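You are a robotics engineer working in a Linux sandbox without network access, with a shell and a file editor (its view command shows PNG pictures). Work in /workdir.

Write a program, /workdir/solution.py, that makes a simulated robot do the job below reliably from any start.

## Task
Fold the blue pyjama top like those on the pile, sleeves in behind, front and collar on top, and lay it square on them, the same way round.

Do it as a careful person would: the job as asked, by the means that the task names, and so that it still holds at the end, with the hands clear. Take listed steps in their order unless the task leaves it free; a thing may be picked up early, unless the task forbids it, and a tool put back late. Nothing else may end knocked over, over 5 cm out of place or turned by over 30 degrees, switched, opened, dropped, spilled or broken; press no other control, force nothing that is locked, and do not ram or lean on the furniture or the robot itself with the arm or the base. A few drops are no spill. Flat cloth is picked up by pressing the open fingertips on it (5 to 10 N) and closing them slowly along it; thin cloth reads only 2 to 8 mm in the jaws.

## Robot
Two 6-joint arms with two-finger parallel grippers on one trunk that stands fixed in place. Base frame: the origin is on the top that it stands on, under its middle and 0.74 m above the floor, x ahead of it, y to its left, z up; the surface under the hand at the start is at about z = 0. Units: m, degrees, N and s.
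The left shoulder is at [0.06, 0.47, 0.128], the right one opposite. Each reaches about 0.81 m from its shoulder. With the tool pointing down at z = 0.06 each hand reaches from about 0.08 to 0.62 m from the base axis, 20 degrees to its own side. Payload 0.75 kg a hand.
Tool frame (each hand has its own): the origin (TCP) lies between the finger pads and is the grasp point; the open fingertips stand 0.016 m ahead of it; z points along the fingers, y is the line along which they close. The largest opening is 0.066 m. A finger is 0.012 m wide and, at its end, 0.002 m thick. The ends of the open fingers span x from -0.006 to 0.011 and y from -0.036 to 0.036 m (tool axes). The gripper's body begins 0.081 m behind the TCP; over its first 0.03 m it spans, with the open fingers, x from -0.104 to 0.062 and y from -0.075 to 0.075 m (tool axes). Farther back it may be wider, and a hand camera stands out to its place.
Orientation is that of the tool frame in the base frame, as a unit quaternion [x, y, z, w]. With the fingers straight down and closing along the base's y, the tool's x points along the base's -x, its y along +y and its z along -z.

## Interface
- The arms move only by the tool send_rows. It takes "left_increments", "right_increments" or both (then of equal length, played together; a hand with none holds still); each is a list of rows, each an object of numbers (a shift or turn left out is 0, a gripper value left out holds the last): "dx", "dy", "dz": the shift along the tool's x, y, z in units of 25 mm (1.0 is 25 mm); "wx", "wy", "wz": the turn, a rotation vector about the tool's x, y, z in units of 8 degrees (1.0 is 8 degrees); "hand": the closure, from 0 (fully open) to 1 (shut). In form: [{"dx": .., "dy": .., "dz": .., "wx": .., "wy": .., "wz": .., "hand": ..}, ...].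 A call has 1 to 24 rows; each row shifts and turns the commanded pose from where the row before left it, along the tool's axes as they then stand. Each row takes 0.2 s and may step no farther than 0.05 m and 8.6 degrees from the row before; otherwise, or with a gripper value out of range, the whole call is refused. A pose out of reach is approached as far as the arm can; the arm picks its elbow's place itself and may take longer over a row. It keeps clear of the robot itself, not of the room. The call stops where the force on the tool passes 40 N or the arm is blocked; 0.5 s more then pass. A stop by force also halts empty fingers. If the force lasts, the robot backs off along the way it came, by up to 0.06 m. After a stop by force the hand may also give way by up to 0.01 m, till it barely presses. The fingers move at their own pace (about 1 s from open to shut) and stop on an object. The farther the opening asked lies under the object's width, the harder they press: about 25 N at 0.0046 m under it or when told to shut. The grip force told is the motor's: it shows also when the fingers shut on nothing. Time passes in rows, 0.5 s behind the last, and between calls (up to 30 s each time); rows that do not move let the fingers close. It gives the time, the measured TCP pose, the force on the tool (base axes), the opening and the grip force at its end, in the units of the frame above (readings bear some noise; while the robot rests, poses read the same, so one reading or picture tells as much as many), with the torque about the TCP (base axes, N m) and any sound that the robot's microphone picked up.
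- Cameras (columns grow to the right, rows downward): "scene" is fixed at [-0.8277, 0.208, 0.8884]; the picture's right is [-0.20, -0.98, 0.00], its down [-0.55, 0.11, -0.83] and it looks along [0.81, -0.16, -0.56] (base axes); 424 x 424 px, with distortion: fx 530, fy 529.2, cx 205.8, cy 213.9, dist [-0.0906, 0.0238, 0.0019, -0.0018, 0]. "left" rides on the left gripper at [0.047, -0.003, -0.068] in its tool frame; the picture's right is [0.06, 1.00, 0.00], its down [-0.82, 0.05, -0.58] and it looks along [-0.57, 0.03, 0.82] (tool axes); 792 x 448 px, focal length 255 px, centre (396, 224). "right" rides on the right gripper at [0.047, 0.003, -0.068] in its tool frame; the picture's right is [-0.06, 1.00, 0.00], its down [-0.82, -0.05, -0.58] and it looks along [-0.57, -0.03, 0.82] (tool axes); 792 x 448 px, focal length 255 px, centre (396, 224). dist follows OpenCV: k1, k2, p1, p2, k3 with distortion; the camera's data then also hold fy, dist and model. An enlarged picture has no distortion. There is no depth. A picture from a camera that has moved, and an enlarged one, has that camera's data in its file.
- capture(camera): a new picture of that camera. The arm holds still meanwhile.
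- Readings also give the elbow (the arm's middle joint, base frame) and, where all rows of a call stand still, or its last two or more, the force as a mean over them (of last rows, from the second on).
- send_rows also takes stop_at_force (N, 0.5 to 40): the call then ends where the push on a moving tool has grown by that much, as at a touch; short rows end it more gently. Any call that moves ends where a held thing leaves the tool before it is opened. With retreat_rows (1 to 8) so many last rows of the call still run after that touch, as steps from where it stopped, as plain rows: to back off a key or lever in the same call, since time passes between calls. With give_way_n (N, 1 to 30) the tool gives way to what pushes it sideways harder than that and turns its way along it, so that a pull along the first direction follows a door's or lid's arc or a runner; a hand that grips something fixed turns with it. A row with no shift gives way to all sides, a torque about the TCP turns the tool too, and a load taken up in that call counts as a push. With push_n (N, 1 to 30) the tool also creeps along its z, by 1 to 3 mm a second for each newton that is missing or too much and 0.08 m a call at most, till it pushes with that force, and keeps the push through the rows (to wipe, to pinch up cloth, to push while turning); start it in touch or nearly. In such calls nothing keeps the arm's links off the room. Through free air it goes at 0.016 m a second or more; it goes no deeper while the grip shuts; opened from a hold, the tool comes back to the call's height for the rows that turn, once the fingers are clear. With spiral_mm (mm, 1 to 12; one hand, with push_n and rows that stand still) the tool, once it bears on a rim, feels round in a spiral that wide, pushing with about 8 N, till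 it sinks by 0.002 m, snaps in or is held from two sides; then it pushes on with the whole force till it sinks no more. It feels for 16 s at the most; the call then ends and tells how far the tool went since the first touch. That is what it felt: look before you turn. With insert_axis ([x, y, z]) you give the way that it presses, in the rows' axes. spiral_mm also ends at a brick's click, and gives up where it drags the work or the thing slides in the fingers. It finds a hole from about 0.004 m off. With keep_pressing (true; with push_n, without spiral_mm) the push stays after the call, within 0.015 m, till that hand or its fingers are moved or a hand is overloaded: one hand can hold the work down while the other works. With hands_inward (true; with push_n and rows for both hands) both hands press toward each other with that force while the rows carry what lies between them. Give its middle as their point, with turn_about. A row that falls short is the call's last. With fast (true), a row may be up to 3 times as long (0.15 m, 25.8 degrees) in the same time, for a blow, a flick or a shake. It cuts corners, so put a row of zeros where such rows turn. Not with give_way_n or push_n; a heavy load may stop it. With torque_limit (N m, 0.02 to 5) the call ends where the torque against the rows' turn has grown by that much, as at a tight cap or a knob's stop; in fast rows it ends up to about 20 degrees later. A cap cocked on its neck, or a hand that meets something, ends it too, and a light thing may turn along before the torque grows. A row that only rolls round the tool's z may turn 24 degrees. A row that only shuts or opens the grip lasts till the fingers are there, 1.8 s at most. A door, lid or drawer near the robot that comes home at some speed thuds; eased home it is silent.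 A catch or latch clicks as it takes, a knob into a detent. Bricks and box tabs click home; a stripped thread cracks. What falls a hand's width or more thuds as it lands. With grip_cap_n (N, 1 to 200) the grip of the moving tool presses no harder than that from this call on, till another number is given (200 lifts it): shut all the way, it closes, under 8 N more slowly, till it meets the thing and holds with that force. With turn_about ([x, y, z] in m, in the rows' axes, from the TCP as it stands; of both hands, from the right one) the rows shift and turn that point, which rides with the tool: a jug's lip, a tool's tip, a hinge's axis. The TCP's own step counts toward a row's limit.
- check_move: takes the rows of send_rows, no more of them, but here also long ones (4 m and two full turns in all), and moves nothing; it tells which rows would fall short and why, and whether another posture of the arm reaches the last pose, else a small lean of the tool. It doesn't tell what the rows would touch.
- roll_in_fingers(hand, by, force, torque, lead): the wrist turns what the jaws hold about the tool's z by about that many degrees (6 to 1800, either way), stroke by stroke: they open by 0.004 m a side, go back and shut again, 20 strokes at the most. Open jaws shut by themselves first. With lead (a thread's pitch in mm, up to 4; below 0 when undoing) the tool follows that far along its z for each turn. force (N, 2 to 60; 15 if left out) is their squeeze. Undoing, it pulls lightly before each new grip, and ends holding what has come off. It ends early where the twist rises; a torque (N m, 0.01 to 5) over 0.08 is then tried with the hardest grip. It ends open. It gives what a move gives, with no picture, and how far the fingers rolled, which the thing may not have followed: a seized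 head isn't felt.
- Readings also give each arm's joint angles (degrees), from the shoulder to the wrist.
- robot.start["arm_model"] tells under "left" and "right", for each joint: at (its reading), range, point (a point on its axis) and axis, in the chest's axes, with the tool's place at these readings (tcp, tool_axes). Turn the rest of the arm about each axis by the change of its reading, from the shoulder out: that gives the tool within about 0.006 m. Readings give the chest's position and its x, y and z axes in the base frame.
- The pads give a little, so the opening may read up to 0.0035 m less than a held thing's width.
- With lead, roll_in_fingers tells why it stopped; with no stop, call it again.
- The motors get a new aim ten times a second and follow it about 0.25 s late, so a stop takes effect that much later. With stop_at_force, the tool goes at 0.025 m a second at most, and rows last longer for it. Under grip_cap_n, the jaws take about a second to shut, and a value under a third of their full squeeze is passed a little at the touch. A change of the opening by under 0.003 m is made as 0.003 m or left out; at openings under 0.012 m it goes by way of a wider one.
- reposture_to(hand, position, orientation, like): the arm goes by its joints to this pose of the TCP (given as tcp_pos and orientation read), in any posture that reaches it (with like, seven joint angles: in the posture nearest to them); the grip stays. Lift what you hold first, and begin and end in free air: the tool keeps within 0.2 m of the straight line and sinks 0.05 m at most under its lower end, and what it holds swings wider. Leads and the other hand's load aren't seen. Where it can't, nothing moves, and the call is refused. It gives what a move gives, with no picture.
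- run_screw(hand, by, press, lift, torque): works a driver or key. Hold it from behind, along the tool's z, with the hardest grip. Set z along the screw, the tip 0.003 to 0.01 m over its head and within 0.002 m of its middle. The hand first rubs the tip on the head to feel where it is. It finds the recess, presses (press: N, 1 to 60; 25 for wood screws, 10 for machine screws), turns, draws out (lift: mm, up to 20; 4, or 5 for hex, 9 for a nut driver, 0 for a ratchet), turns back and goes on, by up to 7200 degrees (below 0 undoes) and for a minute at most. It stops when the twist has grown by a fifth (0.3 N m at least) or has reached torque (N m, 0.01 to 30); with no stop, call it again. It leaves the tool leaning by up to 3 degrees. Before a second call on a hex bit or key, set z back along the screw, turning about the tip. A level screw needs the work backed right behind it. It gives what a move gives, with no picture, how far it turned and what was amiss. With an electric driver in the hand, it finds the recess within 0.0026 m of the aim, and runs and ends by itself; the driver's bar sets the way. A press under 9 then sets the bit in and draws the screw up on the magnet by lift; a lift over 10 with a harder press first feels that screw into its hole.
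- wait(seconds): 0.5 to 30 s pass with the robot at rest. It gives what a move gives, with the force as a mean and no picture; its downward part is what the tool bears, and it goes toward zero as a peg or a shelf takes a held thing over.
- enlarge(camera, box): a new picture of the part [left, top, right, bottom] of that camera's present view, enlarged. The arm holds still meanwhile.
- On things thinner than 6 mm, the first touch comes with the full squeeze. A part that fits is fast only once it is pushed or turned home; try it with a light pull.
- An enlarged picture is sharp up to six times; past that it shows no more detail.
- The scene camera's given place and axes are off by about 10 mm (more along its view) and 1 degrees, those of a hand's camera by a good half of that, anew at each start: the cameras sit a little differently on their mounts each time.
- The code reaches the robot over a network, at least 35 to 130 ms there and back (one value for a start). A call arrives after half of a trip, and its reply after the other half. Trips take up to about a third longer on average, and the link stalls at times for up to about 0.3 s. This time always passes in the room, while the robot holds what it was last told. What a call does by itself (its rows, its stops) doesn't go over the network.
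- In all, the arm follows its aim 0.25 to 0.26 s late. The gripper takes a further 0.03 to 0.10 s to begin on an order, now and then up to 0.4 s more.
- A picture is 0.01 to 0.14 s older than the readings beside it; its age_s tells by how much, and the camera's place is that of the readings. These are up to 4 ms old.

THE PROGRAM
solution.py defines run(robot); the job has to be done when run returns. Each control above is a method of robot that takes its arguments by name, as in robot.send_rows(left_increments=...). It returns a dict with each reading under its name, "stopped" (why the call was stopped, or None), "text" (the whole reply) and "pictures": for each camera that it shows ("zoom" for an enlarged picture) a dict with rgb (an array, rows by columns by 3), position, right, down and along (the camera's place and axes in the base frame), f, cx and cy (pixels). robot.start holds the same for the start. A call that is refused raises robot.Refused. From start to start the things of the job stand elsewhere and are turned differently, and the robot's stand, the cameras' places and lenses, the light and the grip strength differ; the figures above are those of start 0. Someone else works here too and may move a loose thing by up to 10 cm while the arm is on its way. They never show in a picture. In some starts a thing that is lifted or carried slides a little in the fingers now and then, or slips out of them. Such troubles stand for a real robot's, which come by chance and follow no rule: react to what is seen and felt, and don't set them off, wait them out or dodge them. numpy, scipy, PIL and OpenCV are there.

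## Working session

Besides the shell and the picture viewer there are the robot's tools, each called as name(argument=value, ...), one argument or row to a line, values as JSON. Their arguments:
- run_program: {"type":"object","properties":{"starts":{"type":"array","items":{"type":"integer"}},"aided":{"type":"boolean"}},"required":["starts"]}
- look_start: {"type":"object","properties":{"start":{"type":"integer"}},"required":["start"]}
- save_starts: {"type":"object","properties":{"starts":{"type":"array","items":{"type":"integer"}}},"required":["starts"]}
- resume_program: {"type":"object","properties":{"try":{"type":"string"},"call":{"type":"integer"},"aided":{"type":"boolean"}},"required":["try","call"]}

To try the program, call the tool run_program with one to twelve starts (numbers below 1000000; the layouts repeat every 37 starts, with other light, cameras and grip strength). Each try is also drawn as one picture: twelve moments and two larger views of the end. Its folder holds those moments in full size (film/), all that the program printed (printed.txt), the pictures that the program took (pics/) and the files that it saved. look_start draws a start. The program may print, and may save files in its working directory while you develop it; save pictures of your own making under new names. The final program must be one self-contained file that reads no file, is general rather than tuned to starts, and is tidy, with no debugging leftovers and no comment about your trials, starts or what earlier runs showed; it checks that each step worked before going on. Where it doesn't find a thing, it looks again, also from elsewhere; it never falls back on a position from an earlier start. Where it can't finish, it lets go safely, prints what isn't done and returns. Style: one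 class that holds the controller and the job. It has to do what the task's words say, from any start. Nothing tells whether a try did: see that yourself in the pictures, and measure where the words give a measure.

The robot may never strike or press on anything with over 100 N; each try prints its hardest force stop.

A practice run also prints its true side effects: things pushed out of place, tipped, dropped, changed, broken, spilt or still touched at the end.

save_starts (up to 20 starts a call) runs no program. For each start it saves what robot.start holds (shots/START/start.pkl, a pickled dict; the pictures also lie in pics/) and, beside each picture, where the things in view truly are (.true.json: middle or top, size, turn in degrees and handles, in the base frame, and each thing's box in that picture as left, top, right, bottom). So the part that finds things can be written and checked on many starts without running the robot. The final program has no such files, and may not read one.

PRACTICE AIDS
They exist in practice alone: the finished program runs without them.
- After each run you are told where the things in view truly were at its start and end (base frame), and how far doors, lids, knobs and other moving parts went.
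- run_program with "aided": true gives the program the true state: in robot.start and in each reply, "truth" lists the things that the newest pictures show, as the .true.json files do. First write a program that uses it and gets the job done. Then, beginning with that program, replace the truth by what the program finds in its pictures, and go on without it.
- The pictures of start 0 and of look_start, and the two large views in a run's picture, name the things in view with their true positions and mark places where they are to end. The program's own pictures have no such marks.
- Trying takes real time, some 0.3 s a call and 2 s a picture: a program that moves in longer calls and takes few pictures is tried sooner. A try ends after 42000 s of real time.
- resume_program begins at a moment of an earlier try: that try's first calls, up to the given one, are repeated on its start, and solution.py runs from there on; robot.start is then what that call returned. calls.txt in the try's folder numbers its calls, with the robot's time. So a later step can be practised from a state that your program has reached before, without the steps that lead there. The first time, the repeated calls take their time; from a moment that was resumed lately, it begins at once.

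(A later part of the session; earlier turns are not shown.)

```bash
cd /workdir; wc -l src/*.py; cat src/a_head.py
```

```text
   440 src/a_head.py
   517 src/b_ctrl.py
   131 src/c1_push.py
   113 src/c2_spread.py
   138 src/c3_fold.py
   198 src/dev.py
    27 src/e10.py
     8 src/e11.py
    26 src/e12.py
    27 src/e13.py
    12 src/e14.py
    26 src/e15.py
    15 src/e16.py
    12 src/e17.py
    17 src/e18.py
    20 src/e19.py
    11 src/e20.py
    12 src/e21.py
    15 src/e22.py
    18 src/e23.py
    14 src/e24.py
    22 src/e25.py
     8 src/e26.py
    30 src/e27.py
    34 src/e28.py
    22 src/e4.py
    27 src/e5.py
    90 src/e6.py
   112 src/e7.py
    69 src/e8.py
    31 src/e9.py
     4 src/z_run.py
  2246 total
"""Fold the blue pyjama top and lay it on the pile."""
import itertools

import cv2
import numpy as np
from scipy import ndimage
from scipy.optimize import least_squares
from scipy.spatial.transform import Rotation
from scipy.stats import theilslopes

SIDES = ("left", "right")
SIGN = {"left": 1, "right": -1}
OTHER = {"left": "right", "right": "left"}
UP = np.array([0.0, 0.0, 1.0])

# The arm: shoulder, links, joint limits, and the fingers in the tool frame.
SHOULDER = {hand: np.array([0.06, 0.47 * SIGN[hand], 0.128]) for hand in SIDES}
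UPPER_ARM, FOREARM, HAND = np.array([0.06, 0.0, 0.3]), 0.3, 0.2
JOINT_MIN = np.array([-165.0, -96.0, 28.0, -115.0, 12.0, -162.0])
JOINT_MAX = np.array([165.0, 64.0, 168.0, 115.0, 117.0, 162.0])
FLANGE_TO_TOOL = np.array([[0.0, 0.0, 1.0], [0.0, 1.0, 0.0], [-1.0, 0.0, 0.0]])
FINGER_TIPS = np.array([[0.0063, -0.0347, 0.02], [0.0063, 0.0347, 0.02]])
TIP = 0.016

# By how many degrees friction makes each joint trail its command.
FRICTION = np.array([0.2, 0.7, 0.58, 0.1, 0.3, 0.1])

# The hand as balls (x, y, z in the tool frame, radius), and what stands round it (radius, height).
HAND_BALLS = np.array(
    [[x, side * y, z, radius] for side in (1, -1) for x, y, z, radius in (
        (0.004, 0.039, -0.002, 0.008), (-0.003, 0.049, -0.046, 0.011), (-0.007, 0.07, -0.088, 0.012),
        (-0.098, 0.015, -0.113, 0.014), (0.0, 0.04, -0.105, 0.018))]
    + [[0.053, 0, -0.086, 0.009], [0, 0, -0.03, 0.01], [-0.055, 0, -0.12, 0.015], [0, 0, -0.159, 0.041],
       [0, 0, -0.203, 0.028]])
BALL_RADII = np.r_[HAND_BALLS[:, 3], np.full(6, 0.04)]
ARM_BASE, POST_FOOT = (0.117, 0.096), (0.055, 0.072)
WORK_DEPTH = 0.56

# The pile: half its side and its height. Pushed this far off its middle, it slides along these curves (1/m).
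HALF, HALF_SEEN, PILE_TOP = 0.1, 0.092, 0.05
PUSH_OFFSETS, PUSH_CURVES = np.array([-0.054, -0.04, 0.0, 0.04, 0.054]), np.array([-6.5, -3.5, 0.0, 3.5, 6.5])
PUSHES = np.meshgrid(np.arange(4), PUSH_CURVES, np.arange(0, 0.25, 0.015), indexing="ij")

# The fingertips push at this level, after this run-up, to which they come down from this far behind and this high.
PUSH_LEVEL, PUSH_RUN_UP, PUSH_ABOVE = 0.01, 0.03, (0.025, 0.11)

# By how much cloth and arm give in a push: along it, and in degrees for each unit of its curve.
PUSH_GIVE = (0.005, 0.5)
PUSH_STYLES = [(hand, style) for style in ((30, 0), (30, 180), (18, 0), (18, 180)) for hand in SIDES]

# The print on a folded top: x across it, y toward the collar, z above the table.
STARS = np.array([[-0.0094, -0.0209, 0.0492], [0.0398, -0.0552, 0.0513], [-0.0565, -0.0582, 0.0493],
                  [-0.0616, -0.0008, 0.0421], [0.0437, 0.0009, 0.0421]])

# The blue top: half its span when it is held out by the cuffs, and how far its collar lies beyond the big star.
HALF_SPAN, COLLAR = 0.347, 0.12

# Along the cloth from its hem to the big star it measures at least this much, unless it is rucked.
SMOOTH_LENGTH = 0.28

# Where it is pinched (beyond the big star, off its middle line): beside the collar, and on the fold along its side.
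NECK_PINCH, SIDE_PINCH, FOLD_MARGIN = (0.077, 0.088), (0.075, 0.1), 0.018

# What the jaws read with any cloth in them, and with all layers of the doubled top.
HELD, ALL_LAYERS = 0.0012, 0.0028
NECK_OPENINGS, NECK_FORCE, LINE_OPENINGS = (0.031, 0.031, 0.033), 4.0, (0.045, 0.052, 0.06)

# The way on which the top is laid out from its cuffs: distance from its hem, and height.
SPREAD_WAY = [(-0.02, 0.36), (0.0, 0.31), (0.11, 0.18), (0.235, 0.09)]

# The way on which it is lifted by its side: the shares of its way and of its turn to the pile, its offset and its height.
RISE = [(0, 0, 0.1, 0.08), (0.05, 0, 0.1, 0.2), (0.25, 0.25, 0.08, 0.28), (0.45, 0.5, 0.05, 0.36), (0.62, 0.8, 0.02, 0.44)]

# The way on which it is laid on the pile in pleats: across the pile, toward its collar, above its top, and how much
# higher and farther across than the collar's end the folded end is held.
HANG = [(-0.008, 0.1, 0.49, 0.0, 0.0), (0.007, 0.063, 0.535, 0.0, 0.0)]
PLEATS = [[(0.017, 0.063, 0.5, 0.0, 0.0), (0.072, 0.085, 0.41, 0.0, 0.0)],
          [(0.02, 0.089, 0.33, 0.005, -0.005), (0.0, 0.085, 0.3, 0.01, -0.007), (-0.028, 0.025, 0.28, 0.02, -0.01),
           (-0.05, 0.02, 0.262, 0.02, -0.01), (-0.142, 0.027, 0.207, 0.01, -0.025)],
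          [(-0.108, 0.027, 0.195, 0.01, -0.02), (-0.03, 0.019, 0.168, 0.007, -0.008)],
          [(0.037, 0.009, 0.11, 0.003, 0.002), (0.068, 0.008, 0.06, 0.0, 0.004), (0.075, 0.008, 0.042, 0.0, 0.004)]]
SIDE_LEAN, SWEEP = 35, 0.015

# The hands draw apart by this share of their height, so that the cloth stays taut between them.
TAUT = 0.04

# Hands that reach out lean away from the robot, so what hangs from them comes down farther out by this much.
DRIFT = np.array([0.003, 0.0])

# How far cloth may peek out on each side of the folded top before it is tucked in; how deep, and at what lean.
PEEKS, TUCK_DEPTH, TUCK_LEAN = np.array([0.016, 0.018, 0.018, 0.013]), 0.015, 50

# Successive strokes on one side: how far beside the peak each is made, and at what height.
STROKES = [(0.0, 0.058), (-0.012, 0.062), (0.012, 0.059)]

# The map of the table: its columns run along x and its rows along y.
CELL, MAP_CORNER, MAP_SHAPE = 0.002, np.array([-0.2, -0.7]), (700, 450)
MAP = np.stack(np.meshgrid(np.arange(MAP_SHAPE[1]), np.arange(MAP_SHAPE[0])), -1) * CELL + MAP_CORNER

# Spread of the joints' zero errors (degrees) and of the camera's seat (mm, degrees).
ERROR_SPREAD = np.array([1.5, 1.0, 1.2, 2.5, 2.5, 2.5, 4.0, 4.0, 4.0, 0.6, 0.6, 0.6])


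def closure_for(opening):
    return 1 - opening / 0.066


def unit(v):
    v = np.asarray(v, float)
    return v / np.linalg.norm(v)


def angle_of(x, y):
    return np.degrees(np.arctan2(y, x))


def heading(v):
    return angle_of(v[..., 0], v[..., 1])


def direction(angle):
    return np.stack([np.cos(np.radians(angle)), np.sin(np.radians(angle))], -1)


def wrap(angle):
    return (angle + 180.0) % 360.0 - 180.0


def at(xy, z):
    """Points of the plane, given a third value."""
    return np.stack(np.broadcast_arrays(xy[..., 0], xy[..., 1], z), -1)


def rot(axis, angle):
    """Rotation by so many degrees about axis 0, 1 or 2."""
    c, s = np.cos(np.radians(angle)), np.sin(np.radians(angle))
    i, j = (axis + 1) % 3, (axis + 2) % 3
    m = np.zeros(np.shape(angle) + (3, 3))
    m[..., axis, axis], m[..., i, i], m[..., i, j], m[..., j, i], m[..., j, j] = 1.0, c, -s, s, c
    return m


def tool(yaw, lean=0.0, roll=0.0):
    """Fingers down, leaning toward the heading yaw and closing across it, then rolled."""
    return rot(2, yaw) @ rot(1, 180.0 - lean) @ rot(2, -roll)


def touching(xy, axes, z=0.0):
    """The pose at which the fingertips stand on the level z at xy."""
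    drop = -TIP * axes[..., 2, 2] + np.maximum(0.006 * axes[..., 2, 0], -0.011 * axes[..., 2, 0])
    return at(xy - TIP * axes[..., :2, 2], z + drop), axes


def forward(hand, q):
    """TCP position and tool axes for six joint angles."""
    s = -SIGN[hand]
    upper = rot(2, s * q[..., 0]) @ rot(1, q[..., 1])
    fore = upper @ rot(1, q[..., 2] - 90.0)
    flange = fore @ rot(0, s * q[..., 3]) @ rot(1, q[..., 4]) @ rot(0, s * q[..., 5])
    return SHOULDER[hand] + upper @ UPPER_ARM + FOREARM * fore[..., 0] + HAND * flange[..., 0], flange @ FLANGE_TO_TOOL


def inverse(hand, p, axes):
    """Elbow-up joint angles for TCP poses; not a number beyond the arm's length."""
    s, upper = -SIGN[hand], np.linalg.norm(UPPER_ARM)
    wrist = p - HAND * axes[..., 2] - SHOULDER[hand]
    out, span = np.hypot(wrist[..., 0], wrist[..., 1]), np.linalg.norm(wrist, axis=-1)
    span = np.where((span > 0.06) & (span < upper + FOREARM), span, np.nan)
    rise = np.arctan2(wrist[..., 2], out) + np.arccos((upper ** 2 + span ** 2 - FOREARM ** 2) / (2 * upper * span))
    shoulder = 90.0 - np.degrees(rise + np.arctan2(UPPER_ARM[0], UPPER_ARM[2]))
    dip = -angle_of(out - upper * np.cos(rise), wrist[..., 2] - upper * np.sin(rise))
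    m = np.swapaxes(rot(2, heading(wrist)) @ rot(1, dip), -1, -2) @ axes @ FLANGE_TO_TOOL.T
    return np.stack([s * heading(wrist), shoulder, dip - shoulder + 90.0, s * angle_of(-m[..., 2, 0], m[..., 1, 0]),
                     np.degrees(np.arccos(np.clip(m[..., 0, 0], -1, 1))), s * angle_of(m[..., 0, 2], m[..., 0, 1])], -1)


def arm_balls(hand, p, axes):
    """Centres of the balls that cover hand and forearm, and the upper arm's direction."""
    q = inverse(hand, p, axes)
    upper = rot(2, -SIGN[hand] * q[..., 0]) @ rot(1, q[..., 1])
    wrist, elbow = (p - HAND * axes[..., 2])[..., None, :], (SHOULDER[hand] + upper @ UPPER_ARM)[..., None, :]
    centres = [p[..., None, :] + HAND_BALLS[:, :3] @ np.swapaxes(axes, -1, -2),
               wrist + np.linspace(0, 1, 7)[1:, None] * (elbow - wrist)]
    return np.concatenate(centres, -2), upper[..., 2]


def clearance(hand, p, axes):
    """Room between the arm and its own base, its upper arm and the post."""
    centres, upper = arm_balls(hand, p, axes)

    def from_drum(xy, radius, height):
        return np.maximum(np.linalg.norm(centres[..., :2] - xy, axis=-1) - radius, centres[..., 2] - height)

    offset = centres - SHOULDER[hand]
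    along = np.clip((offset * upper[..., None, :]).sum(-1), 0.0, 0.3)[..., None] * upper[..., None, :]
    own = np.minimum(from_drum(SHOULDER[hand][:2], *ARM_BASE), np.linalg.norm(offset - along, axis=-1) - 0.057)
    own[..., len(HAND_BALLS):] = np.inf
    pole = np.hypot(centres[..., 0] - 0.033 + 0.34 * centres[..., 2], centres[..., 1]) - 0.023
    return (np.minimum(np.minimum(own, pole), from_drum(0.0, *POST_FOOT)) - BALL_RADII).min(-1)


def separation(left, right):
    """Room between the two arms in these poses."""
    a, b = arm_balls("left", *left)[0], arm_balls("right", *right)[0]
    gaps = np.linalg.norm(a[..., :, None, :] - b[..., None, :, :], axis=-1) - BALL_RADII[:, None] - BALL_RADII
    return gaps.min((-1, -2))


def reaches(hand, p, axes, room=0.012):
    """Whether the arm takes these poses with its joints off their limits and with room to spare."""
    q = inverse(hand, p, axes)
    front = (arm_balls(hand, p, axes)[0][..., 0] + BALL_RADII).max(-1)
    return ((q > JOINT_MIN) & (q < JOINT_MAX)).all(-1) & (clearance(hand, p, axes) > room) & (front < WORK_DEPTH)


def pushed(pile, side, curve, length):
    """A pile's pose (x, y, yaw) after a push along an arc, and the pose of the fingertips behind it."""
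    turn = np.degrees(curve * length)
    start = pile[..., 2] + 90.0 * side
    centre = pile[..., :2] + (length * np.sinc(turn / 360))[..., None] * direction(start + turn / 2)
    aside = np.interp(curve, PUSH_CURVES, PUSH_OFFSETS)[..., None]
    tips = centre - HALF * direction(start + turn) + aside * direction(start + turn - 90)
    return at(centre, pile[..., 2] + turn), at(tips, start + turn)


def drawn_back(tips, distance):
    return at(tips[..., :2] - distance * direction(tips[..., 2]), tips[..., 2])


def pushing_pose(tips, style, z=PUSH_LEVEL):
    return touching(tips[..., :2], tool(tips[..., 2], *style), z)


def pose_miss(pile, goal):
    """How far piles are from a pose, with 5 degrees counted as a centimetre."""
    return np.hypot(np.linalg.norm(pile[..., :2] - goal[:2], axis=-1), wrap(pile[..., 2] - goal[2]) / 500)


def project(view, points):
    """Pixels and depths of points of the base frame."""
    v = (np.asarray(points) - view["origin"]) @ view["axes"]
    return view["centre"] + view["f"] * v[..., :2] / np.maximum(v[..., 2:], 1e-3), v[..., 2]


def on_plane(view, pixels, z=0.0):
    """Where the rays of pixels meet the level z."""
    xy = (np.asarray(pixels, float) - view["centre"]) / view["f"]
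    rays = np.concatenate([xy, np.ones_like(xy[..., :1])], -1) @ view["axes"].T
    return view["origin"] + rays * (z - view["origin"][2]) / np.minimum(rays[..., 2:], -1e-3)


def fit_rigid(model, seen):
    """Turn (degrees) and shift that lay model points on seen points, in the plane."""
    a, b = model - model.mean(0), seen - seen.mean(0)
    angle = angle_of((a * b).sum(), (a[:, 0] * b[:, 1] - a[:, 1] * b[:, 0]).sum())
    return angle, seen.mean(0) - rot(2, angle)[:2, :2] @ model.mean(0)


def largest_blob(mask):
    labels, count = ndimage.label(mask, np.ones((3, 3)))
    return labels == 1 + np.argmax(np.bincount(labels.ravel())[1:]) if count else mask


def disc(radius):
    return cv2.getStructuringElement(cv2.MORPH_ELLIPSE, (2 * radius + 1, 2 * radius + 1))


def opened(mask, radius):
    return cv2.morphologyEx(mask.astype(np.uint8), cv2.MORPH_OPEN, disc(radius)) > 0


def closed(mask, radius):
    return cv2.morphologyEx(mask.astype(np.uint8), cv2.MORPH_CLOSE, disc(radius)) > 0


def grown(mask, radius):
    return cv2.dilate(mask.astype(np.uint8), disc(radius)) > 0


def colours(view):
    """The picture's channels, smoothed and scaled so that the table is white."""
    rgb = cv2.GaussianBlur(view["rgb"].astype(np.float32), (0, 0), 0.9) / view["white"]
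    return rgb[..., 0], rgb[..., 1], rgb[..., 2]


def solid(mask):
    """A mask of cloth on the map with its specks dropped and its print filled in."""
    return ndimage.binary_fill_holes(closed(opened(mask, 1), 9))


def pink_mask(channels):
    """The pink cloth, told by its want of green, which is the same in warm and in cold light."""
    r, g, b = (np.log(channel + 0.02) for channel in channels)
    want = (r + b) / 2 - g
    return opened((want > 0.085) & (want < 0.38) & (r > b - 0.03) & (channels[0] > 0.12), 1)


def blue_mask(rgb):
    """The blue cloth in a picture whose colours are scaled so that the table is white."""
    r, g, b = np.moveaxis(cv2.GaussianBlur(rgb, (0, 0), 0.7), -1, 0)
    return (b - r > 0.055 + 0.14 * b) & (g - r > 0.33 * (b - r)) & (b > g)


def green_mask(rgb):
    r, g, b = np.moveaxis(cv2.GaussianBlur(rgb, (0, 0), 0.7), -1, 0)
    return opened((g > 1.15 * r + 0.01) & (g > 1.08 * b + 0.01), 1)


def print_blobs(view, cloth):
    """Middles and areas of the light patches that the cloth's mask encloses."""
    red = colours(view)[0] + colours(view)[1]
    labels, count = ndimage.label(ndimage.binary_fill_holes(cloth) & ~cloth)
    blobs = []
    for index in range(1, count + 1):
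        hole = labels == index
        if hole.sum() < 6:
            continue
        near = grown(hole, 2)
        ground, light = np.median(red[grown(hole, 4) & ~near]), np.percentile(red[hole], 90)
        if light > 1.15 * ground and np.percentile(red[near], 3) > 0.6 * ground:
            weight = np.clip(((red - ground) / (light - ground) - 0.2) / 0.6, 0, 1) * near
            blobs.append((*ndimage.center_of_mass(weight)[::-1], weight.sum()))
    return np.array(sorted(blobs, key=lambda blob: -blob[2])[:8]).reshape(-1, 3)


def match_stars(view, cloth, z):
    """Which stars of the print show at which pixels, or None."""
    blobs = print_blobs(view, cloth)
    if len(blobs) < 4:
        return None
    seen, model, best = on_plane(view, blobs[:, :2], z)[:, :2], STARS[:, :2], None
    for big, other, star in itertools.product(range(2), range(len(seen)), range(1, 5)):
        if other == big:
            continue
        got = complex(*(seen[other] - seen[big])) / complex(*(model[star] - model[0]))
        if not 0.7 < abs(got) < 1.4:
            continue
        laid = (model - model[0]) @ np.array([[got.real, got.imag], [-got.imag, got.real]]) + seen[big]
        gaps = np.linalg.norm(laid[:, None] - seen[None], axis=2)
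        cost = np.minimum(gaps.min(1), 0.018).sum() + 0.02 * big
        stars = np.flatnonzero(gaps.min(1) < 0.018)
        if len(stars) >= 4 and (best is None or cost < best[0]):
            best = (cost, stars, blobs[gaps.argmin(1)[stars], :2])
    return best and best[1:]


def finger_tips(brightest):
    """Pixels of the open fingers' upper corners, from each pixel's greatest brightness so far."""
    labels, _ = ndimage.label(opened(brightest[:300] < 0.55, 1))
    tips = []
    for side, column in ((1, 190), (-1, 600)):
        rows, cols = np.nonzero(labels == np.bincount(labels[200:260, column], minlength=2)[1:].argmax() + 1)
        if not len(rows):
            return None
        corner = np.argmax(side * cols - 1.5 * rows)
        tips.append([cols[corner], rows[corner]])
    tips = np.array(tips, float)
    return tips if (np.abs(tips - [[303, 175], [489, 175]]) < 45).all() else None


def to_cell(xy):
    """Column and row in the map of the table."""
    return (np.asarray(xy)[..., :2] - MAP_CORNER) / CELL


def on_map(image, xy):
    """The values of a map at spots of the table."""
    column, row = np.moveaxis(np.rint(to_cell(xy)).astype(int), -1, 0)
    return image[row.clip(0, MAP_SHAPE[0] - 1), column.clip(0, MAP_SHAPE[1] - 1)]


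def far_edge(mosaic):
    """The x at which the table ends, or as far as the hands may go."""
    logs = np.log(cv2.GaussianBlur(mosaic, (0, 0), 1.0) + 0.02)
    logs[ndimage.minimum_filter(mosaic.min(2), 5) < 0.25] = np.nan
    features = np.dstack([logs[..., 0] - logs[..., 2], 0.4 * logs[..., 1]])[np.abs(MAP[:, 0, 1]) < 0.4]
    step = np.linalg.norm(features[:, 6:] - features[:, :-6], axis=2)
    share = ndimage.maximum_filter1d(step > 0.045, 9, axis=1).sum(0) / np.isfinite(step).sum(0).clip(150)
    edges = MAP[0, 3:-3, 0][(share > 0.7) & (MAP[0, 3:-3, 0] > 0.3)]
    return min(edges[0] + 0.008, WORK_DEPTH) if len(edges) else WORK_DEPTH


def fit_square(inside, shown, expected):
    """The pose (x, y, yaw) of a square of the pile's size that best covers a mask of the map."""
    evidence = np.where(shown, np.where(inside, 1, -1), 0).astype(np.float32)
    near = np.linalg.norm(MAP - expected[:2], axis=2) < 0.16
    offsets = np.stack(np.meshgrid(*[np.arange(-80, 81)] * 2), -1) * CELL
    offers = []
    for yaw in expected[2] + np.arange(-44, 45, 2):
        beyond = np.abs(offsets @ rot(2, yaw)[:2, :2]).max(-1) - HALF_SEEN
        score = near * cv2.filter2D(evidence, -1, np.clip(0.5 - beyond / 0.03, 0, 1).astype(np.float32))
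        offers.append((score.max() * (CELL / HALF_SEEN / 2) ** 2, *MAP[np.unravel_index(score.argmax(), MAP_SHAPE)], yaw))
    return np.array(max(offers)[1:]) if max(offers)[0] > 0.45 else None


def farthest_spots(mask):
    """Two spots just inside the ends of a mask's longest chord, the left one first."""
    cells = MAP[mask]
    rim = cv2.convexHull(cells.astype(np.float32))[:, 0]
    spans = np.linalg.norm(rim[:, None] - rim, axis=2)
    ends = rim[list(np.unravel_index(spans.argmax(), spans.shape))]
    return [cells[np.linalg.norm(cells - end, axis=1) < 0.026].mean(0) for end in ends[np.argsort(-ends[:, 1])]]


def extent(cells, axis, where):
    """From where to where along an axis cells lie, on the line at which the other coordinate has a value."""
    on_line = cells[np.abs(cells[:, 1 - axis] - where) < 0.003, axis]
    return (on_line.min(), on_line.max()) if len(on_line) else (0.0, 0.0)


def big_star(cloth, mosaic):
    """Where the big star shows on the blue top, or None."""
    star = largest_blob(opened(cloth & ~blue_mask(mosaic) & (mosaic[..., 0] > 0.45), 1))
    return MAP[star].mean(0) if star.sum() * CELL ** 2 > 0.0004 else None


def measure_top(cloth, mosaic, toward):
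    """The measures of the top if it lies flat and doubled over, its print up and its collar about toward; else None.

    Its origin is the middle of the fold; from there its axes run to the hem and across.
    """
    star, across = big_star(cloth, mosaic), np.linspace(-0.11, 0.11, 23)
    if star is None:
        return None
    axes = rot(2, heading(toward))[:2, :2]
    edges = np.array([extent((MAP[cloth] - star) @ axes, 0, v) for v in across])
    slopes, offsets = np.transpose([theilslopes(edge, across)[:2] for edge in edges.T])
    waves = np.percentile(np.abs(edges - offsets - across[:, None] * slopes), 80, axis=0)
    axes = axes @ rot(2, -np.degrees(np.arctan(slopes[0])))[:2, :2]
    top = dict(origin=star + offsets[0] * axes[:, 0], axes=axes, length=offsets[1] - offsets[0], star=-offsets[0])
    flat = waves.max() < 0.012 and abs(slopes[1] - slopes[0]) < 0.2
    return top if flat and 0.18 < top["length"] < 0.27 and 0.04 < top["star"] < 0.11 else None


def side_profile(cells, side):
    """One side of the top on the pile: where along it it reaches out farthest, how far, and where its edge lies."""
    cells = cells @ rot(2, 90 * side)[:2, :2]
    places = np.linspace(-0.1, 0.1, 51)
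    reach = np.array([extent(cells, 0, place)[1] for place in places])
    return np.median(places[reach > reach.max() - 0.003]), reach.max(), np.percentile(reach[np.abs(places) < 0.075], 30)
```

```bash
cd /workdir; cat src/c3_fold.py
```

```text
    # --------------------------------------------------- folding onto the pile

    def spot_pile(self):
        """See exactly where the pile stands, by its print."""
        for hand in sorted(SIDES, key=lambda hand: -SIGN[hand] * self.side):
            self.settle_at(self.viewpoint(hand, 0.12))
            sight = self.sight_pile(hand)[1]
            if sight:
                seen = [on_plane(sight, pixel, STARS[star, 2])[:2] for pixel, star in zip(sight["pixels"], sight["stars"])]
                yaw, shift = fit_rigid(STARS[sight["stars"], :2], np.array(seen))
                self.pile = np.r_[shift, yaw]
                return
        self.locate_pile(hand)

    def fold_onto_pile(self, top):
        """Pinch the top along one side fold, hang it over the pile and lay it down in pleats. Tells if it held."""
        toward, sign = top["axes"][:, 0], np.sign(top["axes"][1, 1] * self.side)
        inner, outer = SIDES[self.side > 0], SIDES[self.side < 0]
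        ends = {inner: min(top["star"] + SIDE_PINCH[0], top["length"] - 0.02), outer: FOLD_MARGIN}
        span, off_middle = ends[inner] - ends[outer], (ends[inner] + ends[outer] - top["length"]) / 2
        start, facing = heading(toward), {inner: 180, outer: 0}
        lying, goal = top["origin"] + top["length"] / 2 * toward, start + wrap(self.pile[2] + 90 - start)
        yaw, lean = (a.ravel() for a in np.meshgrid(np.arange(-30, 31, 5.0), np.arange(-45, 46, 2.5)))
        last = grips = self.pair({hand: (*touching(top["origin"] + top["axes"] @ [ends[hand], sign * SIDE_PINCH[1]],
                                                   tool(start + facing[hand] + yaw, lean)),
                                         0.3 * (lean - SIDE_LEAN) ** 2 + 4 * yaw ** 2) for hand in SIDES})
        leans = {hand: np.degrees(np.arcsin(grips[hand][1][:2, 2] @ direction(start + facing[hand]))) for hand in SIDES}
        stages = [[(lying + moved * (self.pile[:2] - lying), start + turned * (goal - start), across, 0, z, 0, 0)
                   for moved, turned, across, z in RISE]]
        stages += [[(self.pile[:2] - DRIFT, goal, across, on, PILE_TOP + z, tilt, skew)
                    for across, on, z, tilt, skew in stage] for stage in [HANG] + PLEATS]
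        for stage in stages:
            for index, (middle, angle, across, on, z, tilt, skew) in enumerate(stage):
                ahead, out = direction(angle), sign * direction(angle + 90)
                centre = at(middle + (on + off_middle) * ahead + across * out, z)
                half = at(np.sqrt((span + TAUT * z) ** 2 - tilt ** 2 - skew ** 2) * ahead - skew * out, -tilt) / 2
                last = stage[index] = self.carrying({inner: (centre + half, angle + 180, leans[inner], 1.0),
                                                     outer: (centre - half, angle, leans[outer], 4.0)}, last)
        nudges = {hand: 0.004 * way * toward - 0.004 * sign * top["axes"][:, 1] for hand, way in ((inner, 0), (outer, 1))}
        if not (self.pinch(grips, LINE_OPENINGS, nudges, least=ALL_LAYERS) and self.lay(*stages)):
            self.let_go()
            return False
        self.hold_still(SIDES, [0.6, 0.6])
        swept = {hand: (self.aim(hand)[0] + at(SWEEP * out, 0.0), self.aim(hand)[1]) for hand in SIDES}
        self.move(*[{hand: self.nearest(hand, p - back * axes[:, 2], axes) for hand, (p, axes) in swept.items()}
                    for back in (0.0, 0.04)], step=0.02)
        self.move(self.lifted(SIDES, 0.08))
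        return True

    def lay(self, rise, hang, *pleats):
        """Carry the pinched top through its poses, letting it hang still before it is lowered. Tells if it held."""
        if not (self.carry(rise, 0.04) and self.carry(hang, 0.02)):
            return False
        self.state = self.robot.wait(seconds=1.0)
        return all(self.carry(pleat, 0.022) for pleat in pleats)

    def outline(self):
        """The cells that the blue top covers on the pile, in the pile's axes."""
        hand = SIDES[self.side < 0]
        self.settle_at({hand: self.overhead(hand, at(self.pile, 0.07), 0.42), OTHER[hand]: self.aside(OTHER[hand])})
        rgb, shown = self.from_above(self.look(hand), 0.062)
        cells = MAP[largest_blob(opened(solid(blue_mask(rgb) & shown), 3))]
        return (cells - self.pile[:2]) @ rot(2, self.pile[2])[:2, :2]

    def tuck(self, side, place, reach, edge, level):
        """Scoop up what peeks out at a place on one side of the folded top, and push it in just above the pile."""
        axes, rim, clear = rot(2, self.pile[2] + 90 * side)[:2, :2], HALF + 0.018, max(reach, HALF) + 0.025
        profile = [(clear, 0.13), (clear, 0.038), (rim, 0.038), (rim, level + 0.003)]
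        profile += [(out, level) for out in np.linspace(rim, edge - TUCK_DEPTH, 5)[1:]]
        way = [at(self.pile[:2] + axes @ [out, place], z) for out, z in profile + [(clear, level + 0.003)]]
        hand = SIDES[self.side < 0]
        p, leans, cost = self.fingertip_offers(hand, way[1], heading(-axes[:, 0]), TUCK_LEAN, 20, 90)
        if not np.isfinite(cost[reaches(hand, p, leans)]).any():
            return
        lean = self.cheapest(hand, p, leans, cost)[1]
        self.travel({hand: self.nearest(hand, *touching(way[0][:2], lean, way[0][2]))}, 1.0)
        self.feel_along(hand, way[1:], lean)
        self.move(self.lifted([hand], 0.08))

    def neaten(self):
        """Tuck in what peeks out of the folded top, unless that shoves it along. Tells whether it lies square."""
        strokes, first = [STROKES[:count] for count in (1, 2, 1, 3)], None
        while True:
            cells = self.outline()
            if not len(cells):
                return False
            places, reach, edges = np.transpose([side_profile(cells, side) for side in range(4)])
            first = edges if first is None else first
            peeks = reach - np.maximum(edges, HALF - 0.008)
            worth = np.array([len(left) > 0 for left in strokes]) & (peeks < 0.09) & (np.roll(edges - first, 2) < 0.01)
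            excess = (peeks - PEEKS) * worth
            if excess.max() <= 0:
                return (peeks < np.maximum(PEEKS, 0.015)).all() and (np.abs(edges - HALF) < 0.025).all()
            side = excess.argmax()
            beside, level = strokes[side].pop(0)
            self.tuck(side, places[side] + beside, reach[side], min(edges[side], HALF + 0.005), level)

    # ----------------------------------------------------------------- the job

    def fold(self):
        """Fold the top onto the pile. Tells whether it lies there neatly."""
        self.calibrate()
        self.side = 1 if self.pile[1] > 0 else -1
        self.survey(np.array([0.3, -0.08 * self.side]))
        self.edge = far_edge(self.mosaic)
        self.locate_pile(SIDES[self.side < 0])
        self.stage_pile()
        for _ in range(3):
            top = self.lay_out()
            self.spot_pile()
            if self.fold_onto_pile(top):
                self.cloth[:] = False
                return self.neaten()
        raise RuntimeError("the blue top keeps slipping from the fingers")

    def put_pile_back(self):
        """Slide the pile back to where it stood. Tells whether it is there."""
        return self.pile_home is None or self.slide_pile(self.pile_home)

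    def withdraw(self):
        """Let go of whatever the hands still hold, and take them out of the way."""
        if min(self.gap(hand) for hand in SIDES) < 0.05:
            self.let_go()
        self.travel({hand: self.aside(hand) for hand in SIDES})
        return True

    def work(self):
        """Do the job, and tell what is left undone."""
        for step, lack in ((self.fold, "The blue top does not lie neatly on the pile"),
                           (self.withdraw, "The hands are not clear"),
                           (self.put_pile_back, "The pile is not back in its place"),
                           (self.withdraw, "The hands are not clear")):
            try:
                if not step():
                    print(f"{lack}.")
            except (RuntimeError, self.robot.Refused) as trouble:
                print(f"{lack}: {trouble}.")
```

```bash
cd /workdir; cat src/c2_spread.py
```

```text
    def stand(self):
        """Where the pile stands while the top is folded: in both hands' reach, its collar toward the middle."""
        return np.array([min(0.265 - 0.008 * self.side, self.edge - 0.12), 0.205 * self.side, 90.0 + 90.0 * self.side])

    def stage_pile(self):
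        """Slide the pile to its stand, unless it is there or the top is in the way. Tells whether it moved."""
        room, heaped = self.pile_room()(self.stand()), self.cloth.sum() * CELL ** 2 < 0.05
        if pose_miss(self.pile, self.stand()) < 0.03 or room < (0.03 if heaped else -0.025):
            return False
        self.slide_pile(self.stand() + [0, self.side * np.clip(0.012 - room, 0, 0.012), 0])
        if len(self.sights) < 2:
            self.calibrate()
        return True

    # ------------------------------------------------------- spreading the top

    def find_top(self):
        """Look for the blue top all over the table, then at it from right above."""
        for y in (-0.1, 0.1, -0.25):
            if self.cloth.sum() * CELL ** 2 < 0.008:
                self.survey(np.array([0.3, y * self.side]))
        if self.cloth.sum() * CELL ** 2 < 0.008:
            raise RuntimeError("the blue top is not in sight")
        self.survey(MAP[self.cloth].mean(0).clip([0.2, -0.2], [0.3, 0.2]))

    def take_cuffs(self):
        """Pinch the cloth at its two farthest ends, keeping off the edges of the pile and of the table."""
        from_pile = np.abs((MAP - self.pile[:2]) @ rot(2, self.pile[2])[:2, :2]).max(-1) - HALF
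        free = self.cloth & (np.abs(from_pile + 0.002) > 0.017) & (MAP[..., 0] < self.edge - 0.015)
        if free.sum() * CELL ** 2 < 0.004:
            raise RuntimeError("the blue top cannot be picked up where it lies")
        spots = dict(zip(SIDES, farthest_spots(free)))
        inward = {hand: unit(spots[OTHER[hand]] - spots[hand]) for hand in SIDES}
        poses = self.pair({hand: self.fingertip_offers(hand, at(spot, PILE_TOP * (on_map(from_pile, spot) < 0)),
                                                       heading(inward[hand]), 20, 40) for hand, spot in spots.items()})
        return self.pinch(poses, (0.066, 0.066), {hand: 0.018 * inward[hand] for hand in SIDES}, 3.5)

    def clothesline(self, x, y, z, half, lean=15):
        return {hand: self.facing(hand, [x, y + SIGN[hand] * half, z], lean) for hand in SIDES}

    def stretch(self, y):
        """Lift the cloth and draw it out between the hands, unless it pulls at them. Tells if both still hold it."""
        self.move(self.lifted(SIDES, 0.06), self.clothesline(0.3, y, 0.25, 0.15, 30), step=0.042)
        for half in (0.21, 0.25, 0.285, 0.315, HALF_SPAN):
            if not self.holding():
                return False
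            self.move(self.clothesline(0.32, y, min(0.42, half + 0.12), half, 40), step=0.042)
            if sum(SIGN[hand] * (self.aim(hand)[0] - self.pose(hand)[0])[1] for hand in SIDES) > 0.024:
                return False
        return self.holding()

    def spread(self, toward):
        """Hang the top by its cuffs and lay it down doubled over, its collar toward +x or -x."""
        y, hem = -0.115 * self.side, min(0.16, self.edge - 0.27) if toward < 0 else min(0.48, self.edge - 0.02)
        way = [self.clothesline(max(hem - toward * on, 0.125), y, z, HALF_SPAN) for on, z in SPREAD_WAY]
        way.append(self.clothesline(hem - toward * 0.22, y - 0.06 * self.side, 0.09, 0.26))
        if self.take_cuffs() and self.stretch(y) and self.carry(way[:1], 0.04):
            self.carry(way[1:], 0.035)
        self.let_go()

    def see_top(self, toward):
        self.survey(np.array([0.3, -0.115 * self.side]))
        return measure_top(self.cloth, self.mosaic, np.array([toward, 0.0]))

    def align(self, top):
        """Draw the yoke over the body by both sides of its collar, till that lies at the hem."""
        along, shift = top["axes"][:, 0], top["length"] - top["star"] - COLLAR
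        yaw, tilt, roll = (a.ravel() for a in np.meshgrid([-10, 0, 10], np.arange(-40, 41, 5.0), [0, 180]))
        offers, nudges = {}, {}
        for out in (top["axes"][:, 1], -top["axes"][:, 1]):
            hand = SIDES[int(out[1] < 0)]
            spot = top["origin"] + (top["star"] + NECK_PINCH[0]) * along + NECK_PINCH[1] * out
            p, axes = touching(spot, tool(heading(-out) + yaw, tilt, roll))
            offers[hand] = (p, axes, tilt ** 2 + yaw ** 2 + 0.05 * inverse(hand, p, axes)[:, 5] ** 2)
            nudges[hand] = 0.004 * out - 0.006 * along
        if self.pinch(self.pair(offers), NECK_OPENINGS, nudges, NECK_FORCE):
            poses = {hand: self.aim(hand) for hand in SIDES}
            self.move(*[{hand: self.nearest(hand, at(p[:2] + on * along + [0, 0.003 * SIGN[hand]], z), axes)
                         for hand, (p, axes) in poses.items()}
                        for on, z in ((0, 0.07), (shift - 0.01, 0.066), (shift + 0.008, 0.024))], step=0.025)
        self.release(0.03)

    def lay_out(self):
        """Spread the top and even it up, looking at it after every step and starting over if need be.

        Gives its measures.
        """
        toward = -self.side
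        for attempt in range(7):
            self.find_top()
            self.spread(toward)
            top = self.see_top(toward)
            for _ in range(3):
                if top and top["length"] - top["star"] - COLLAR > 0.018:
                    self.align(top)
                    top = self.see_top(toward)
            if self.stage_pile():
                top = self.see_top(toward)
            smooth = top and top["length"] + top["star"] > SMOOTH_LENGTH - 0.003 * attempt
            if smooth and pose_miss(self.pile, self.stand()) < 0.045:
                return top
            if big_star(self.cloth, self.mosaic) is None and self.cloth.sum() * CELL ** 2 > 0.07:
                toward = -toward
        raise RuntimeError("the blue top does not come to lie flat")

    def let_go(self):
        """Open the hands and lift them clear; what they hold up in the air is first lowered beside the pile."""
        if any(self.gap(hand) < 0.02 and self.aim(hand)[0][2] > 0.15 for hand in SIDES):
            half = max(abs(self.aim("left")[0][1] - self.aim("right")[0][1]) / 2, 0.1)
            self.move(self.clothesline(0.27, -0.12 * self.side, self.aim("left")[0][2].clip(0.3, 0.45), min(half, 0.2)),
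                      self.clothesline(0.27, -0.14 * self.side, 0.12, min(half, 0.2)))
        self.release(0.066)
```

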